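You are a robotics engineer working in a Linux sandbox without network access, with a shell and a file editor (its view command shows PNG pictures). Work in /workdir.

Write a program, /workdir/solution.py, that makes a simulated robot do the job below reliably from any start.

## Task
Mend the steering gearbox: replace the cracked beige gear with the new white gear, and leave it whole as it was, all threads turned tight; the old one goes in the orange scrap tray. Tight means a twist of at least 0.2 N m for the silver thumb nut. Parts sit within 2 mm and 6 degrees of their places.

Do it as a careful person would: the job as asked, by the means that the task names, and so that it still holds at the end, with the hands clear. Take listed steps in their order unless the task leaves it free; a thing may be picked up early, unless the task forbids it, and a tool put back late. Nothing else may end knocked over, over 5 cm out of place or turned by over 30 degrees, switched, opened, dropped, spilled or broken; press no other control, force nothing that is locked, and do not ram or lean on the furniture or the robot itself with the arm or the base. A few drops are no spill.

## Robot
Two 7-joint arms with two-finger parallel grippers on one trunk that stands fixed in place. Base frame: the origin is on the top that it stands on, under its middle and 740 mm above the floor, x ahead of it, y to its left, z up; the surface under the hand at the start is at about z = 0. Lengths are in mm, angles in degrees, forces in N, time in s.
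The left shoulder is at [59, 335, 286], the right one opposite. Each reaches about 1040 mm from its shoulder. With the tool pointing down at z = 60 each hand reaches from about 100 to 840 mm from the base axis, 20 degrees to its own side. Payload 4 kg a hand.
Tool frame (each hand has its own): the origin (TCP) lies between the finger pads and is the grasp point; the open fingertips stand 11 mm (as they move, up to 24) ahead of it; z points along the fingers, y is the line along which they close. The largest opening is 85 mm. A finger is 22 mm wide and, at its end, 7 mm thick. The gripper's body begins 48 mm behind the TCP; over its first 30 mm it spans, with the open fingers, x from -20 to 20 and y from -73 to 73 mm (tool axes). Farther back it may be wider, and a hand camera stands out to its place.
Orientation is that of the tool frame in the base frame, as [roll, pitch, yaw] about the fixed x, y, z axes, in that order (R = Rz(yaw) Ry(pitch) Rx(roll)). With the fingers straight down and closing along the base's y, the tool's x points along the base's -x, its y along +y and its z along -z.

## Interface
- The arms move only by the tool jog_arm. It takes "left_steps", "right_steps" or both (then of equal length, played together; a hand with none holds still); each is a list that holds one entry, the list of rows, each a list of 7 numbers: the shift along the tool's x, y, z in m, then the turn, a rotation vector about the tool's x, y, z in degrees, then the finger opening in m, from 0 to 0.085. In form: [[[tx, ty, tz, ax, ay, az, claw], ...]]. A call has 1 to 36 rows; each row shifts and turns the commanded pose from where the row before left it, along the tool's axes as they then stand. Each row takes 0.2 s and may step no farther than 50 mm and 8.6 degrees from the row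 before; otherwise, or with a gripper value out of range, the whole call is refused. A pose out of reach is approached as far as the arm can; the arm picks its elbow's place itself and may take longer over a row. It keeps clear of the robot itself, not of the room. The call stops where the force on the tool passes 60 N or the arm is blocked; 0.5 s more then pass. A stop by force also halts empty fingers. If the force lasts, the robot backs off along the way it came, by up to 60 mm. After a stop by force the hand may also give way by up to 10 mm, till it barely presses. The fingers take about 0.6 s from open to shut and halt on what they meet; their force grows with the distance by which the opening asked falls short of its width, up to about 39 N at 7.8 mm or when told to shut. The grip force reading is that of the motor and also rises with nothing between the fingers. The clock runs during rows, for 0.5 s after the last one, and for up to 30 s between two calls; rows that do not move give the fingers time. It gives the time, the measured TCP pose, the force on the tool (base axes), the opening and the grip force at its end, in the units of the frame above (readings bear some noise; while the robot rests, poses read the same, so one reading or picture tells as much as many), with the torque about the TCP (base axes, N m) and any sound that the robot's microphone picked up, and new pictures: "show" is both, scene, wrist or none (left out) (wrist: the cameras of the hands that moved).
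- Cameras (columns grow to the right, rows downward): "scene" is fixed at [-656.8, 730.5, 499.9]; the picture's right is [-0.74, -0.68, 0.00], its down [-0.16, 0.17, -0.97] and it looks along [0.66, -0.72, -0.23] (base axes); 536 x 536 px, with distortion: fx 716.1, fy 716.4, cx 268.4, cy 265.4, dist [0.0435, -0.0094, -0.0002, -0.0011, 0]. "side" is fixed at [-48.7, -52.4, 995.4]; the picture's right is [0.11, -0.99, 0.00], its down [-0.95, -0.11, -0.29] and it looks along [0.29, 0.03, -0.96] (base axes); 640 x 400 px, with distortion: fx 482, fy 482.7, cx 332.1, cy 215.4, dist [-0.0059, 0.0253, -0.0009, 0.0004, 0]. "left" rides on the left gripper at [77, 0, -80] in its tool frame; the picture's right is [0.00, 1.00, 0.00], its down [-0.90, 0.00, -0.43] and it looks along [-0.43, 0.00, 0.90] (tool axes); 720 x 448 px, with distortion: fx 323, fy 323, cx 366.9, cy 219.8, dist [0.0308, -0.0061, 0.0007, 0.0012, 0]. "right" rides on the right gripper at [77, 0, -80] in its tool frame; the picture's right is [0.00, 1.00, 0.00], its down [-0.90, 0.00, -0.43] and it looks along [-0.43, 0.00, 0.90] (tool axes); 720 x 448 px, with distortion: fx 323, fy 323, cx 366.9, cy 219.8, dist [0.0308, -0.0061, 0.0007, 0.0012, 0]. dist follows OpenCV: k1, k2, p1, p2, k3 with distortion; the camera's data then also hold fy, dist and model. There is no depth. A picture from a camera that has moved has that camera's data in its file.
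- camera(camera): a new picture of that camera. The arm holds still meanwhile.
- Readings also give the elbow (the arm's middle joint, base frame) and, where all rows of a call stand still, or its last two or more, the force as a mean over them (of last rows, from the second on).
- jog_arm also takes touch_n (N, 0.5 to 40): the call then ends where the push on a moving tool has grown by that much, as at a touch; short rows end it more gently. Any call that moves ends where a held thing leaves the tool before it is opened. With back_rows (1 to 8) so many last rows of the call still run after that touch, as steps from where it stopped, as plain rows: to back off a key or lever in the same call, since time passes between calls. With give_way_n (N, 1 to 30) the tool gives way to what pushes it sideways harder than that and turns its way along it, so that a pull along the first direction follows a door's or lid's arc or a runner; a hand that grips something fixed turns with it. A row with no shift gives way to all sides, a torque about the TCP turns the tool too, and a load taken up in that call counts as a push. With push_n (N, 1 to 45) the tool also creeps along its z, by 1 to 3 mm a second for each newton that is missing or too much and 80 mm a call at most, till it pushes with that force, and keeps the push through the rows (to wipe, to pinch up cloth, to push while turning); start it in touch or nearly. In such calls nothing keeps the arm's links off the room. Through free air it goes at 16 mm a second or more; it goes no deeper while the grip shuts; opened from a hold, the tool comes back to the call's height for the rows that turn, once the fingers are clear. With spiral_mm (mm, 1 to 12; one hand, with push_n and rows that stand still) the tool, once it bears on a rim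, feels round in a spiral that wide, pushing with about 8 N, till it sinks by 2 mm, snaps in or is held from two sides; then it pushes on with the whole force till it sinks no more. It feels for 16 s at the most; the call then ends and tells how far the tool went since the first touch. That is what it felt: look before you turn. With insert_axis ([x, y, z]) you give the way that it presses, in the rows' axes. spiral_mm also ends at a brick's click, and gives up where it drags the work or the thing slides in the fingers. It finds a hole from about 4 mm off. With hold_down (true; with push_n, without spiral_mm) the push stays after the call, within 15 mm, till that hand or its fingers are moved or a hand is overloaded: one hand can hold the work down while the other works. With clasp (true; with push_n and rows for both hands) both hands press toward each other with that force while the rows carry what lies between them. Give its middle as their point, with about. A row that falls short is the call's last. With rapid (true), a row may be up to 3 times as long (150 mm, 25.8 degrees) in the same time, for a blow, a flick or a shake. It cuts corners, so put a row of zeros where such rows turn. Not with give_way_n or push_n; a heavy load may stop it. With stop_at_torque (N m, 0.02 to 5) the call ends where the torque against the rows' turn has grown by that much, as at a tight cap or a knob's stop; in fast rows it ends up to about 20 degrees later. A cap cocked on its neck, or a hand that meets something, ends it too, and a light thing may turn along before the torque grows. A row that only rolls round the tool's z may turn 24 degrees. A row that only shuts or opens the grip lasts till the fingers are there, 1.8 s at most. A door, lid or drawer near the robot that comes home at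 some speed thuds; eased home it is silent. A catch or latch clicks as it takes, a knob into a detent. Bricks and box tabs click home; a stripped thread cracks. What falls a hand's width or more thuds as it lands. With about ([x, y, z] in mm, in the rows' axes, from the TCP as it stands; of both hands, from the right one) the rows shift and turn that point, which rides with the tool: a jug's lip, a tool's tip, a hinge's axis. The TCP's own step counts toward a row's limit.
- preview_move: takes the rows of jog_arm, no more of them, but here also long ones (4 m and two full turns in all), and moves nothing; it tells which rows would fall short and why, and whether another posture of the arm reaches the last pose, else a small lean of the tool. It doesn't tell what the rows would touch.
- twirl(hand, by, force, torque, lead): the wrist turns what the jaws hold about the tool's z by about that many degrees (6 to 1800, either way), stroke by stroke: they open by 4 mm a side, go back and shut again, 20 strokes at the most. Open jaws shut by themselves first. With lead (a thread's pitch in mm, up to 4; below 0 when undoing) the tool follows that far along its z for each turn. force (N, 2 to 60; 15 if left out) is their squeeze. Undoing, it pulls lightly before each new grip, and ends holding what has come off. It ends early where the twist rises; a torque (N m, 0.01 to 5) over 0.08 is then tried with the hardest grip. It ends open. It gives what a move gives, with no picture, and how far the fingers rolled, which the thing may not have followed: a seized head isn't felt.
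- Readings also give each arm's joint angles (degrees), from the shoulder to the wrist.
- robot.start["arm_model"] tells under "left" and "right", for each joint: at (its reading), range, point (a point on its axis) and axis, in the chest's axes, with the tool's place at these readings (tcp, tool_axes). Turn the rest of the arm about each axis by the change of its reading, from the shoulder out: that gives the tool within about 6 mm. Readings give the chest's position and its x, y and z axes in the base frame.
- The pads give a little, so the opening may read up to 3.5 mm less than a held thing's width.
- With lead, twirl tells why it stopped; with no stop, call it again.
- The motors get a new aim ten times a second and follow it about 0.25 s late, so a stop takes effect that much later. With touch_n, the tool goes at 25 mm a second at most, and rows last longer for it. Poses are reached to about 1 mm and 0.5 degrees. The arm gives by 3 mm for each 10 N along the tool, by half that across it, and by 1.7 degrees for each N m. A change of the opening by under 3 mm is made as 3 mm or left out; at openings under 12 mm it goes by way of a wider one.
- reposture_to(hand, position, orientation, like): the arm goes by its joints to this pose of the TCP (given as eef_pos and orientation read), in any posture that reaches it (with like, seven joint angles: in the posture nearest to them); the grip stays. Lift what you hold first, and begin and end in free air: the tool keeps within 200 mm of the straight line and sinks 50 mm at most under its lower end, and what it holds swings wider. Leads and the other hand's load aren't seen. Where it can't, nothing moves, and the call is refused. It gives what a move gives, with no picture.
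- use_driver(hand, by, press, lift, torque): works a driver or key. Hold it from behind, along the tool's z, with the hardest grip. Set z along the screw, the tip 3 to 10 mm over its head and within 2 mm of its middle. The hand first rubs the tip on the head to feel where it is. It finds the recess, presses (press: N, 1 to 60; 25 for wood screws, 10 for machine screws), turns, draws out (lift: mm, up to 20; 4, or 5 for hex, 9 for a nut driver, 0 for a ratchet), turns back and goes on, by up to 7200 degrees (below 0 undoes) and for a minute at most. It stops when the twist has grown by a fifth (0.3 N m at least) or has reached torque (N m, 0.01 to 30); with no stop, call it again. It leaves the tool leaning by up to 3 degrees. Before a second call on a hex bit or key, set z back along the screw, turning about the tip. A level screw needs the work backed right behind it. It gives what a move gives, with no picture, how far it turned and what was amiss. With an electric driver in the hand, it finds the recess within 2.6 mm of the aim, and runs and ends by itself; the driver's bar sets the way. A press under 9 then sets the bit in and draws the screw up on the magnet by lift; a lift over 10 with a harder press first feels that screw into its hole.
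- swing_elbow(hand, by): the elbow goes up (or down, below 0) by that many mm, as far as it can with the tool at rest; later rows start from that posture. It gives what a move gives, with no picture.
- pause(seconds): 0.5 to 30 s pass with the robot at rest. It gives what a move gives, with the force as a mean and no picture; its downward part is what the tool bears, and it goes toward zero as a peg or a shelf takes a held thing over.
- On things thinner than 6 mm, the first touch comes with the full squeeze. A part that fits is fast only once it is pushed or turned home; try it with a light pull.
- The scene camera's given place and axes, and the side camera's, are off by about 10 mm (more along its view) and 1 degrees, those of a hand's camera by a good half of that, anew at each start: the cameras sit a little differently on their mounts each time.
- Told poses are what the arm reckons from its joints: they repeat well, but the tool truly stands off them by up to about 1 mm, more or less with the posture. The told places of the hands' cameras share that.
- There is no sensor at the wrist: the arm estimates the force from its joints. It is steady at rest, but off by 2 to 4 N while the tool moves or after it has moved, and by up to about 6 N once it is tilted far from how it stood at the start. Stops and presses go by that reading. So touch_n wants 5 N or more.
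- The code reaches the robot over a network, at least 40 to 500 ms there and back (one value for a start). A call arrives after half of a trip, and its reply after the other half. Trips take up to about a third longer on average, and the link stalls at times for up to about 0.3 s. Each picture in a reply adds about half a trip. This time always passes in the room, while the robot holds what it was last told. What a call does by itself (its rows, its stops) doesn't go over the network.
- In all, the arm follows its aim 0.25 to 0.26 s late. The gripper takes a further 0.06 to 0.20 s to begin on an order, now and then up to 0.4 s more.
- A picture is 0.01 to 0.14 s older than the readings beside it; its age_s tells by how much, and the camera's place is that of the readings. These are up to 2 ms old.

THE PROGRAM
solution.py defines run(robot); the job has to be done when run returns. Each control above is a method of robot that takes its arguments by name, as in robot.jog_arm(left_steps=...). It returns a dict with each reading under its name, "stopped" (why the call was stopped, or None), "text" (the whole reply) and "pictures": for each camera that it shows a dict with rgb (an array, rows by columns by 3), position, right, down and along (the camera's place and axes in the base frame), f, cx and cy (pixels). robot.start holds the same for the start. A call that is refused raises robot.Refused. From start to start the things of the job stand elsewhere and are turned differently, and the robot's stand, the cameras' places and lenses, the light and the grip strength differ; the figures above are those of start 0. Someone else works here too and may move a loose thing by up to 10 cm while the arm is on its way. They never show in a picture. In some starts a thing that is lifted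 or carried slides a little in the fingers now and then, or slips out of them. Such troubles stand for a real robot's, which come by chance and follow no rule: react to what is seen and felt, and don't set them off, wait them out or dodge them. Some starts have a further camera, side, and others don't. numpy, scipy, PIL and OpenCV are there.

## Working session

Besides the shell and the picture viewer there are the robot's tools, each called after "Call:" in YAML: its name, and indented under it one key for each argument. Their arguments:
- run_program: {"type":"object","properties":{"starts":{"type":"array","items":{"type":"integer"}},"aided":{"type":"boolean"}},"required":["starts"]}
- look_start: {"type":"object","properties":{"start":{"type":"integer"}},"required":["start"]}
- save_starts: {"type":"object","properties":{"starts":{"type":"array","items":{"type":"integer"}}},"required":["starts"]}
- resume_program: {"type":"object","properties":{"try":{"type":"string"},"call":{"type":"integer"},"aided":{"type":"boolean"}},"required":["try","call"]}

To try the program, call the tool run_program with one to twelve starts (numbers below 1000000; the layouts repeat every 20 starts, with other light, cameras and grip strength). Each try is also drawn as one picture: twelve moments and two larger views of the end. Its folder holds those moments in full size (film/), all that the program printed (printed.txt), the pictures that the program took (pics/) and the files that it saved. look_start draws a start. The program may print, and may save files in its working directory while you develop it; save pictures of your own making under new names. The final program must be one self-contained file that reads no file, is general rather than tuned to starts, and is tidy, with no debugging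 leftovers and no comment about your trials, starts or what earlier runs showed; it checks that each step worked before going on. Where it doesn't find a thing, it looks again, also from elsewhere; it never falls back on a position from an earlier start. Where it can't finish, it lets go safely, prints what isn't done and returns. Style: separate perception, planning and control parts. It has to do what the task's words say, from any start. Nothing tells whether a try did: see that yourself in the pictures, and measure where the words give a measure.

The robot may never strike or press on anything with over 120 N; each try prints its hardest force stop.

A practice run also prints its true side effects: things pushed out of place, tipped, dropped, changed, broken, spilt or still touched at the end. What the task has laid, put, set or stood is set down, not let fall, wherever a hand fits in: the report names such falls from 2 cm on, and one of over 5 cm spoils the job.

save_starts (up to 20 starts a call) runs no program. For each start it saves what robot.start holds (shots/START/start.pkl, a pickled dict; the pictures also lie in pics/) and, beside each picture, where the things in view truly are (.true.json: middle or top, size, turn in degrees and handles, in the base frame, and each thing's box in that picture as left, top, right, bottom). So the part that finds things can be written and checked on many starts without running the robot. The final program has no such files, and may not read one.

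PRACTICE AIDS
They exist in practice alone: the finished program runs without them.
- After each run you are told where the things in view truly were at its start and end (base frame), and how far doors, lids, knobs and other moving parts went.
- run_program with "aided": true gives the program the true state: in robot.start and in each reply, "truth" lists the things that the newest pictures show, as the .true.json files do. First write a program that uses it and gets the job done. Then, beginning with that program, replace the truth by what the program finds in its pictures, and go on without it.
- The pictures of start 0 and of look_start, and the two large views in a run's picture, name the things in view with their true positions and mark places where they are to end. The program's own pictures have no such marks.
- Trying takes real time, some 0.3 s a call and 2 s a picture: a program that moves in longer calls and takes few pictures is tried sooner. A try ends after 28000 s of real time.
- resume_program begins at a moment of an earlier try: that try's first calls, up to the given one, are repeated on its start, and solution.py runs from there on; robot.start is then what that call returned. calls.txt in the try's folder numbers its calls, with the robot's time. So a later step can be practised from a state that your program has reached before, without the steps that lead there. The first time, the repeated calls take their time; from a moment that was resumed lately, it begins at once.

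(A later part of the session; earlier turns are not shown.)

View /workdir/v/a.png

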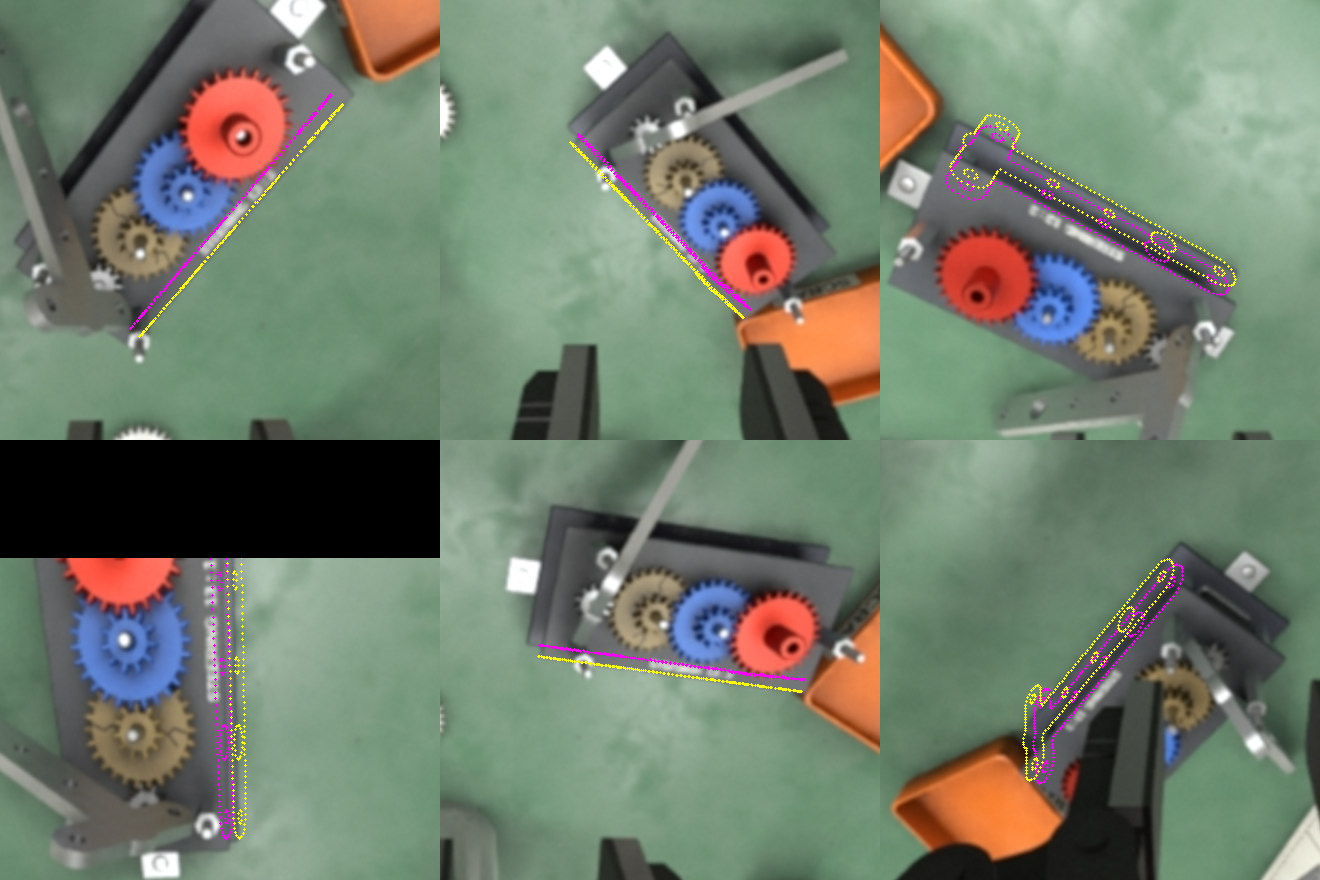

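```bash
cd /workdir && ls && wc -l src/* && cat build.sh && cat src/p0_model.py
```

```text
build.sh
c0.npy
core.py
devlib.py
e1.py
e2.py
e3.py
e4.py
e5.py
e6.py
fake.py
fk.py
g1.py
g2.py
g3.py
g4.py
mk.sh
mont.py
pics
rec.py
runs
shots
solution.py
src
src_v1
start0
summ.py
v
vis0.py
   45 src/dev_collect.py
   33 src/dev_rec.py
  162 src/p0_model.py
  349 src/p1_perception.py
  427 src/p2_planning.py
  163 src/p3_control.py
  552 src/p4_job.py
 1731 total
#!/bin/sh
cd /workdir
for f in src/p0_model.py src/p1_perception.py src/p2_planning.py src/p3_control.py src/p4_job.py; do python3 -c "import sys;print(open('$f').read().strip()+'\n\n')"; done > core.py
cat core.py src/dev_rec.py > solution.py
python3 -c "import core"
"""Mend the steering gearbox.

The thumb nuts, the bridge plate and the red and blue gears come off and are laid on the
mat, the cracked gear goes in the scrap tray, and the gearbox is built up again round the
new gear.

Lengths are in mm and angles in degrees, in the base frame. A hand's pose is the vector
[x, y, z, heading, lean]: heading is the bearing of the tool's x (the camera's side), and
lean tilts the fingers from straight down toward that side, about their closing line.
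"""
from dataclasses import dataclass

import cv2
import numpy as np
from scipy import ndimage, optimize
from scipy.spatial.transform import Rotation


# ======================================================================================
# The robot and the parts
# ======================================================================================

HANDS = ("left", "right")
SIDE = {"left": 1, "right": -1}
SHOULDER = {hand: np.array([60.0, 330.0 * SIDE[hand], 286.0]) for hand in HANDS}
UPPER_ARM, FOREARM, WRIST_TO_TCP = 421.0, 314.0, 310.0
CAMERA_IN_TOOL = np.array([77.0, 0.0, -80.0])
WIDE_OPEN = 85.0

# Along (u) and across (v) the gearbox, from the middle of the bridge; +u is its T end.
STUDS = ((77.0, 32.0), (77.0, -32.0), (-79.0, 0.0))
INPUT_SHAFT, MIDDLE_SHAFT, OUTPUT_SHAFT = (35.65, 0.0), (-1.7, 0.0), (-39.0, 0.0)
STUD_TOP, SHAFT_TOP = 112.0, 97.0
WHEEL_TEETH, PINION_TEETH = 26, 11
THREAD_PITCH, THREAD_TURNS = 1.0, 6.0
TRAY_SIZE, TRAY_FLOOR = (140.0, 110.0), 4.0


@dataclass(frozen=True)
class Kind:
    """The shape of a part, what marks it in a picture, and how it is gripped."""
    colour: str
    height: float
    outline: tuple          # strokes (from, to, radius) that cover it, seen from above
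    outline_height: float
    marks: tuple = ()       # circles (place, radii) on its top face
    width: float = 0.0      # between the fingers
    opening: float = 0.0    # of the fingers on their way to it
    grip_height: float = 0.0  # of the TCP over its foot
    grip_at: float = 0.0    # of the TCP along its u
    grip_turns: tuple = ()  # headings, from its yaw, with a firm grip; any, if empty
    teeth: tuple = ()       # rings (number, radius, height) of teeth

    @property
    def is_round(self):
        return len(self.outline) == 1

    @property
    def radius(self):
        return max(np.hypot(*end) + r for a, b, r in self.outline for end in (a, b))


MIDDLE = (0.0, 0.0)
WHEEL, PINION = (WHEEL_TEETH, 26.0, 8.0), (PINION_TEETH, 11.3, 20.0)


def double_gear(colour):
    """A wheel under a pinion. It is gripped with a pinion tooth square to a finger."""
    turns = tuple(90.0 + np.arange(2 * PINION_TEETH) * 180.0 / PINION_TEETH)
    return Kind(colour, 20.0, ((MIDDLE, MIDDLE, 28.0),), 8.0, ((MIDDLE, (3.3,)),),
                25.7, 38.0, 33.5, grip_turns=turns, teeth=(WHEEL, PINION))


NUT = Kind("white", 16.0, ((MIDDLE, MIDDLE, 12.5),), 12.0, ((MIDDLE, (12.2, 3.4)),),
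           24.6, 35.0, 27.5)
OUTPUT_GEAR = Kind("red", 34.0, ((MIDDLE, MIDDLE, 28.0),), 8.0, ((MIDDLE, (7.5, 3.3)),),
                   16.1, 30.0, 41.0, teeth=(WHEEL,))
BRIDGE = Kind("white", 8.0, (((-77.0, 0.0), (77.0, 0.0), 14.0), (STUDS[0], STUDS[1], 11.0)), 6.0,
              tuple((place, (3.7,)) for place in STUDS + (INPUT_SHAFT, MIDDLE_SHAFT))
              + ((OUTPUT_SHAFT, (8.7,)),),
              28.1, 44.0, 24.8, grip_at=15.0, grip_turns=(0.0, 180.0))
TRAY = Kind("orange", 30.0, tuple(((-56.0, v), (56.0, v), 14.0) for v in np.linspace(-41, 41, 6)), 22.0)


@dataclass
class Place:
    """Where a thing stands: the middle of its foot, and the bearing of its u.

    A gear's u passes through a gap of its wheel and a tooth of its pinion."""
    foot: np.ndarray
    yaw: float = 0.0

    def point(self, uv, height=0.0):
        return self.foot + np.append(turned(uv, self.yaw), height)


@dataclass(eq=False)
class Part:
    """A loose thing, and what is known of it."""
    name: str
    kind: Kind
    seat_uv: tuple = None   # its place in the gearbox
    seat_height: float = 0.0
    seated: bool = False
    seat_yaw: float = 0.0   # from the gearbox's u
    first_yaw: float = 0.0  # of a gear, as it meshed before the job
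    rise: float = 0.0       # of a nut, up its thread
    hand: str = None        # the one that turns a nut
    place: Place = None     # where it was last seen or put, when out of the gearbox
    lost: bool = False      # it has left the fingers, somewhere near that place

    def seat(self, gearbox):
        return Place(gearbox.point(self.seat_uv, self.seat_height + self.rise),
                     gearbox.yaw + self.seat_yaw)


class Trouble(Exception):
    """A step did not work out."""


def wrap(angle, period=360.0):
    return (angle + period / 2) % period - period / 2


def bearing(vector):
    return np.degrees(np.arctan2(vector[..., 1], vector[..., 0]))


def turned(uv, angle):
    """The flat vectors uv, turned counter-clockwise by the angles."""
    uv = np.asarray(uv, float)
    c, s = np.cos(np.radians(angle)), np.sin(np.radians(angle))
    return np.stack([c * uv[..., 0] - s * uv[..., 1], s * uv[..., 0] + c * uv[..., 1]], -1)


def tool_axes(poses):
    """Rotation matrices of poses; their columns are the tool's x, y and z."""
    heading, lean = np.radians(poses[..., 3]), np.radians(poses[..., 4:5])
    c, s, zero = np.cos(heading), np.sin(heading), np.zeros_like(heading)
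    out, down = np.stack([c, s, zero], -1), np.stack([zero, zero, zero - 1], -1)
    return np.stack([np.cos(lean) * out - np.sin(lean) * down, np.stack([s, -c, zero], -1),
                     np.sin(lean) * out + np.cos(lean) * down], -1)


def backed_off(poses, distance, slant=0.0):
    """The poses, drawn back along the tool, or along a line that leans more by the slant."""
    poses = np.array(poses, float)
    poses[..., :3] -= distance * tool_axes(poses + (0, 0, 0, 0, slant))[..., 2]
    return poses


def at_height(poses, z):
    poses = np.array(poses, float)
    poses[..., 2] = z
    return poses


def grid(*axes):
    """Every combination of the values, one to a row."""
    return np.stack(np.meshgrid(*axes, indexing="ij"), -1).reshape(-1, len(axes)).astype(float)
```

```bash
cd /workdir && cat src/p1_perception.py
```

```text
# ======================================================================================
# Perception
# ======================================================================================

MAP_CELL, MAP_TOP = 10.0, 280.0
MAP_X, MAP_Y = np.arange(-250, 751, MAP_CELL), np.arange(-800, 801, MAP_CELL)

# Greenness and warmth (log ratios of the channels), each less that of the mat.
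COLOURS = {"mat": (0.0, 0.0), "white": (-0.21, 0.06), "beige": (-0.15, 0.47),
           "blue": (-0.32, -0.72), "red": (-0.62, 1.32), "orange": (-0.21, 1.2)}
NUT_TOP, HUB_TOP = 116.0, 110.0
LANDMARKS = (*((stud, NUT_TOP, NUT.marks[0][1]) for stud in STUDS),
             (OUTPUT_SHAFT, HUB_TOP, OUTPUT_GEAR.marks[0][1]))


def colour_labels(rgb):
    """For each pixel the number of its nearest colour in COLOURS, or -1 where it is dark."""
    red, green, blue = np.moveaxis(np.log(cv2.GaussianBlur(rgb, (0, 0), 0.8) + 6), -1, 0)
    traits = np.stack([green - (red + blue) / 2, red - blue, (red + blue) / 2], -1)
    mat = (traits[..., 0] > 0.12) & (green > red + 0.05) & (green > 3.5)
    traits -= np.median(traits[mat], axis=0) if mat.mean() > 0.02 else (0.22, 0.0, 4.55)
    misfit = [(2.5 * (traits[..., 0] - g)) ** 2 + (traits[..., 1] - w) ** 2
              for g, w in COLOURS.values()]
    labels = np.argmin(misfit, axis=0)
    floor = np.where(labels == list(COLOURS).index("white"), -0.4, -1.1)
    return np.where(traits[..., 2] > floor, labels, -1)


class Mount:
    """How a camera sits off its given place: a shift and a turn in its own axes."""

    def __init__(self):
        self.error = np.zeros(6)


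class View:
    """A picture, and the camera that took it."""

    def __init__(self, picture, mount, offset=0.0):
        self.picture, self.mount = picture, mount
        self.rgb = picture["rgb"].astype(np.float32)
        self.labels = colour_labels(self.rgb)
        self.given_place = np.array(picture["position"], float) - offset
        self.given_axes = Rotation.from_matrix(
            np.transpose([picture["right"], picture["down"], picture["along"]])).as_matrix()

    def camera(self, error=None):
        error = self.mount.error if error is None else error
        return (self.given_place + self.given_axes @ error[:3],
                self.given_axes @ Rotation.from_rotvec(error[3:], degrees=True).as_matrix())

    def project(self, points, error=None):
        place, axes = self.camera(error)
        q = (points - place) @ axes
        x, y = (np.clip(q[..., i] / np.maximum(q[..., 2], 1e-3), -1.6, 1.6) for i in (0, 1))
        k1, k2, p1, p2, k3 = self.picture["dist"]
        r = x * x + y * y
        grow = 1 + r * (k1 + r * (k2 + r * k3))
        x, y = (x * grow + 2 * p1 * x * y + p2 * (r + 2 * x * x),
                y * grow + 2 * p2 * x * y + p1 * (r + 2 * y * y))
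        return np.stack([self.picture["f"] * x + self.picture["cx"],
                         self.picture["fy"] * y + self.picture["cy"]], -1)

    def point_at(self, pixel, z):
        """Roughly where the ray through a pixel meets the height z."""
        place, axes = self.camera()
        flat = np.subtract(pixel, (self.picture["cx"], self.picture["cy"])) / self.picture["f"]
        ray = axes @ np.append(flat / (1 + self.picture["dist"][0] * flat @ flat), 1)
        return place + ray * (z - place[2]) / min(ray[2], -0.05)

    def shows(self, point, border=8):
        pixel = self.project(point)
        return np.all((pixel > border) & (pixel < np.subtract(self.rgb.shape[1::-1], border)), -1)

    def pixel_size(self, point):
        place, axes = self.camera()
        return max((point - place) @ axes[:, 2], 30.0) / self.picture["f"]

    def slope_to(self, point):
        """How far from straight down the camera looks at a point."""
        sight = self.camera()[0] - point
        return np.degrees(np.arctan2(np.hypot(*sight[:2]), sight[2]))

    def mask(self, colour):
        return (self.labels == list(COLOURS).index(colour)).astype(np.float32)

    def sample(self, image, points):
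        """The image's values at a table of points; zero outside the picture."""
        return cv2.remap(image, self.project(points).astype(np.float32), None, cv2.INTER_CUBIC)

    def level(self, image, middle, cells, cell):
        """The image laid on the level plane through a point, that many cells to each side."""
        return self.sample(image, middle + level_offsets(cells, cell))


def level_offsets(cells, cell):
    steps = np.arange(-cells, cells + 1) * cell
    return grid(steps, steps, [0]).reshape(len(steps), len(steps), 3)


def correlate(image, kernel):
    return cv2.matchTemplate(image.astype(np.float32), kernel.astype(np.float32), cv2.TM_CCORR)


def peak(scores, middle, cell):
    """The point with the best score, finer than a cell, and that score."""
    index = np.unravel_index(scores.argmax(), scores.shape)
    fine = np.array(index, float)
    for axis, line in enumerate((scores[:, index[1]], scores[index[0]])):
        if 0 < index[axis] < len(line) - 1:
            a, b, c = line[index[axis] - 1:index[axis] + 2]
            fine[axis] += (a - c) / (2 * (a + c - 2 * b) - 1e-9)
    return middle + np.append((fine - len(scores) // 2) * cell, 0), scores[index]


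def circle_scores(view, middle, radii, cells, cell):
    """For the points of a level square: how well edges follow circles round each, up to 1."""
    pixel = view.pixel_size(middle)
    rim = int((max(radii) + 1.5) / cell) + 1
    image = view.level(view.rgb, middle, cells + rim, cell)
    image = cv2.GaussianBlur(image, (0, 0), max(0.5, 0.5 * pixel / cell))
    dx, dy = (cv2.Sobel(image, cv2.CV_32F, *order) * pixel / cell / 8 for order in ((0, 1), (1, 0)))
    edges = ((dx + 1j * dy) ** 2).sum(-1)
    strength = np.sqrt(np.abs(edges)) + 1e-3
    edges /= strength * (strength + 12)
    offsets = level_offsets(rim, cell)
    distance, angle = np.linalg.norm(offsets, axis=-1), np.radians(2 * bearing(offsets))
    rings = [np.exp(-((distance - radius) / max(0.3, 0.7 * cell)) ** 2) for radius in radii]
    kernel = np.mean([ring / ring.sum() for ring in rings], axis=0)
    return correlate(edges.real, kernel * np.cos(angle)) + correlate(edges.imag, kernel * np.sin(angle))


def find_circle(view, near, radii, reach):
    """The middle of level, concentric circles near a point, and how clear they are."""
    cell = max(0.2, 0.35 * view.pixel_size(near))
    return peak(circle_scores(view, near, radii, int(reach / cell), cell), near, cell)


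def match_gearbox(view):
    """Finds the three nuts round a red hub, as (score, place); the place's height takes up
    what the camera is off along its view."""
    cell, reach, span = 1.5, 18, 84
    count, _, stats, middles = cv2.connectedComponentsWithStats(view.mask("red").astype(np.uint8))
    blobs = 1 + np.argsort(-stats[1:, cv2.CC_STAT_AREA])[:5]
    yaws = np.arange(0, 360, 1.5)
    spots = [*STUDS, MIDDLE, INPUT_SHAFT, OUTPUT_SHAFT]
    shifts = span + np.rint(turned(np.subtract(spots, OUTPUT_SHAFT), yaws[:, None]) / cell).astype(int)
    best = (0.0, None)
    for blob in blobs[stats[blobs, cv2.CC_STAT_AREA] >= 25]:
        for off in np.arange(-28, 29, 7):
            hub = view.point_at(middles[blob], NUT_TOP + off)
            if view.slope_to(hub) > 55:
                continue
            nuts = ndimage.maximum_filter(circle_scores(view, hub, (12.2,), span + reach, cell), 2)
            white, red = (0.25 * cv2.blur(view.level(view.mask(c), hub, span + reach, cell), (9, 9))
                          for c in ("white", "red"))
            size = 2 * reach + 1
            scores = sum(np.lib.stride_tricks.sliding_window_view(layer, (size, size))[tuple(shifts[:, i].T)]
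                         for i, layer in enumerate((nuts, nuts, nuts, white, white, 2 * red))) / 4
            yaw = scores.max(axis=(1, 2)).argmax()
            found, score = peak(scores[yaw], hub, cell)
            if score > best[0]:
                foot = Place(found, yaws[yaw]).point(np.negative(OUTPUT_SHAFT), -NUT_TOP)
                best = (score, Place(foot, yaws[yaw]))
    return best


def calibrate(views, rough):
    """Fits a hand camera's mount and the gearbox's place to pictures of the whole gearbox.
    Gives that place, or None where the pictures do not settle it."""
    mount = views[0].mount

    def landmark(values, number):
        uv, height, _ = LANDMARKS[number]
        return Place(np.append(values[6:8], 0), values[8]).point(uv, height)

    def misfit(values, sightings):
        errors = [view.project(landmark(values, n), values[:6]) - pixel for view, n, pixel in sightings]
        return np.concatenate([*errors, 0.3 * values[:6] / (8, 8, 15, 1, 1, 1)])

    sightings = []
    for view in views:
        score, place = match_gearbox(view)
        if (score > 0.35 and np.hypot(*(place.foot - rough.foot)[:2]) < 50
                and abs(wrap(place.yaw - rough.yaw)) < 15):
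            sightings += [(view, n, view.project(place.point(stud, NUT_TOP))) for n, stud in enumerate(STUDS)]
    values = np.array([*mount.error, *rough.foot[:2], rough.yaw])
    for tolerance, reach in ((2.0, 5.0), (0.5, 2.0), (0.4, None)):
        if len({view for view, _, _ in sightings}) < 3:
            return None
        fit = optimize.least_squares(misfit, values, args=(sightings,), loss="soft_l1", f_scale=tolerance)
        values = fit.x
        mount.error = values[:6]
        if reach:
            circles = [(view, n, *find_circle(view, landmark(values, n), radii, reach))
                       for view in views for n, (_, _, radii) in enumerate(LANDMARKS)
                       if view.shows(landmark(values, n), 25)]
            sightings = [(view, n, view.project(point)) for view, n, point, score in circles if score > 0.35]
    if (np.hypot(*fit.fun[:-6].reshape(-1, 2).T) < 1.5).sum() < 9:
        return None
    return Place(np.append(values[6:8], 0), values[8])


def outline_distance(kind, uv):
    """How far points (u, v) lie outside a part's outline."""
    gaps = []
    for a, b, radius in kind.outline:
        along, offset = np.subtract(b, a), uv - np.array(a)
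        share = np.clip(offset @ along / max(along @ along, 1e-9), 0, 1)
        gaps.append(np.linalg.norm(offset - share[..., None] * along, axis=-1) - radius)
    return np.min(gaps, axis=0)


def spot_part(view, kind, near, reach):
    """Patches with a thing's colour and outline that lie on the mat, as (score, place)."""
    cell = 1.5 if kind.is_round else 2.5
    rim, cells = int((kind.radius + 14) / cell), int(reach / cell)
    face = np.array([*near[:2], kind.outline_height])
    ground = view.mask("mat") + (kind is not TRAY) * view.mask(TRAY.colour)
    own, mat = (view.level(mask, face, cells + rim, cell) for mask in (view.mask(kind.colour), ground))
    yaws = np.zeros(1) if kind.is_round else np.arange(0, 360, 4.0)
    scores = []
    for yaw in yaws:
        gap = outline_distance(kind, turned(level_offsets(rim, cell)[..., :2], -yaw))
        inside, around = (m / m.sum() for m in (gap < -2, (gap > 3) & (gap < 12)))
        scores.append(correlate(own, inside - around) * np.minimum(1, 0.3 + correlate(mat, around)))
    best_yaw, scores = np.argmax(scores, axis=0), np.max(scores, axis=0)
    tops = np.argwhere((scores > 0.25) & (scores == ndimage.maximum_filter(scores, 15)))
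    spots = [(scores[i, j], Place(np.append(face[:2] + (np.array([i, j]) - cells) * cell, 0),
                                  yaws[best_yaw[i, j]])) for i, j in tops]
    return sorted(spots, key=lambda spot: -spot[0])[:6]


def measure_part(view, kind, guess, reach):
    """A part's exact place near a guess, from the circles on its top, as (score, place)."""
    if kind.is_round:
        top, score = find_circle(view, guess.point(MIDDLE, kind.height), kind.marks[0][1], reach)
        return score, Place(top - (0, 0, kind.height), guess.yaw)
    cell, swing, turns = 0.3, 40, np.arange(-6, 6.1, 0.15)
    cells = int(reach / cell)
    scores = []
    for uv, radii in kind.marks:
        mark = guess.point(uv, kind.height)
        if view.shows(mark, 15):
            shifts = turned(uv, guess.yaw + turns) - turned(uv, guess.yaw)
            windows = np.lib.stride_tricks.sliding_window_view(
                circle_scores(view, mark, radii, cells + swing, cell), (2 * cells + 1,) * 2)
            scores.append(windows[tuple(swing + np.rint(shifts / cell).astype(int).T)])
    if len(scores) < 2:
        return 0.0, guess
    scores = np.sum(scores, axis=0) / max(3, len(scores))
    turn = scores.max(axis=(1, 2)).argmax()
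    foot, score = peak(scores[turn], guess.foot, cell)
    return score, Place(foot, guess.yaw + turns[turn])


def ring_colours(view, foot, radius, height, angles):
    spokes = turned(np.outer(radius + np.linspace(-0.8, 0.8, 5), (1, 0))[:, None], angles)
    return view.sample(view.rgb, foot + np.insert(spokes, 2, height, axis=-1)).mean(0)


def teeth_phase(view, foot, ring):
    """The bearing of one tooth in a ring, and how plainly the ring shows, up to 1."""
    number, radius, height = ring
    angles = np.arange(0, 360, 0.75)
    tint = np.median(ring_colours(view, foot, 19, 8, angles), axis=0)
    if ring is WHEEL:
        tint -= 0.8 * np.median(ring_colours(view, foot, 31, 8, angles), axis=0)
    shade = ring_colours(view, foot, radius, height, angles) @ tint
    shade -= ndimage.uniform_filter1d(shade, round(len(angles) / number), mode="wrap")
    wave = np.mean(shade * np.exp(1j * np.radians(number * angles)))
    return np.degrees(np.angle(wave)) / number, np.sqrt(2) * abs(wave) / (shade.std() + 1e-6)


def gear_yaw(view, kind, place):
    """A gear's yaw by its teeth, and how plainly its wheel shows."""
    tooth, plainness = teeth_phase(view, place.foot, WHEEL)
    gaps = tooth + (np.arange(WHEEL_TEETH) + 0.5) * 360 / WHEEL_TEETH
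    misfit = 0.002 * np.abs(wrap(gaps - place.yaw))
    if PINION in kind.teeth:
        misfit += np.abs(wrap(gaps - teeth_phase(view, place.foot, PINION)[0], 360 / PINION_TEETH))
    return wrap(gaps[misfit.argmin()]), plainness


def check_seat(view, kind, seat):
    """The place of a part that shows on its seat, with a gear's yaw as it is seen; or None."""
    if kind.teeth:
        yaw, plainness = gear_yaw(view, kind, seat)
        return Place(seat.foot, yaw) if plainness > 0.35 else None
    score, seen = measure_part(view, kind, seat, 4)
    return seat if score > 0.2 and np.linalg.norm(seen.foot - seat.foot) < 2 else None


def recognise(view, kind, near, reach, others=()):
    """The place of a thing that stands plainly on the mat near a point, away from the
    places of others like it, or None."""
    found = []
    for likeness, place in spot_part(view, kind, near, reach):
        if any(np.hypot(*(place.foot - other.foot)[:2]) < 12 for other in others):
            continue
        if not kind.marks:
            sure = likeness > 0.7 and all(view.shows(place.point(end, kind.height), 45)
                                          for stroke in kind.outline for end in stroke[:2])
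        else:
            score, place = measure_part(view, kind, place, 5)
            sure = score > 0.45
        if sure and kind.teeth:
            place.yaw, plainness = gear_yaw(view, kind, place)
            sure = plainness > 0.35
        if sure:
            found.append(place)
    return min(found, key=lambda place: np.hypot(*(place.foot - near)[:2]), default=None)


def lies_in_tray(view, kind, place):
    """Tells whether the tray's colour, and no mat, shows all round a part."""
    ring = np.array([[place.point(uv, TRAY_FLOOR) for uv in turned((kind.radius + 5, 0), np.arange(0, 360, 5))]])
    tray, mat = (view.sample(view.mask(colour), ring).mean() for colour in (TRAY.colour, "mat"))
    return tray > 0.4 and mat < 0.1


def likely_spots(views, kind):
    """Points on the mat where pictures show something like a thing, the likeliest first."""
    spots = [spot for view in views
             for spot in spot_part(view, kind, view.camera()[0], min(550, 1.3 * view.camera()[0][2]))]
    points = np.array([place.foot for _, place in spots]).reshape(-1, 3)
    weights = np.array([score for score, _ in spots]) ** 3
    together = np.linalg.norm(points[:, None] - points, axis=-1) < 25 + kind.radius / 2
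    votes, chosen = together @ weights, []
    for i in np.argsort(-votes - weights):
        if not together[i, chosen].any():
            chosen.append(i)
    return list(points[chosen])


def heights_over_mat(views):
    """A map of how high things may stand: up to where some line of sight reaches the mat."""
    cells = grid(MAP_X, MAP_Y, [0])
    heights = np.zeros(len(cells))
    standing = np.arange(len(cells))
    mats = [cv2.erode(view.mask("mat"), np.ones((3, 3))) for view in views]
    for z in np.arange(0, MAP_TOP, MAP_CELL):
        for view, mat in zip(views, mats):
            if len(standing):
                standing = standing[view.sample(mat, cells[standing][None] + (0, 0, z))[0] < 0.5]
        heights[standing] = z + MAP_CELL
    return heights.reshape(len(MAP_X), len(MAP_Y))
```

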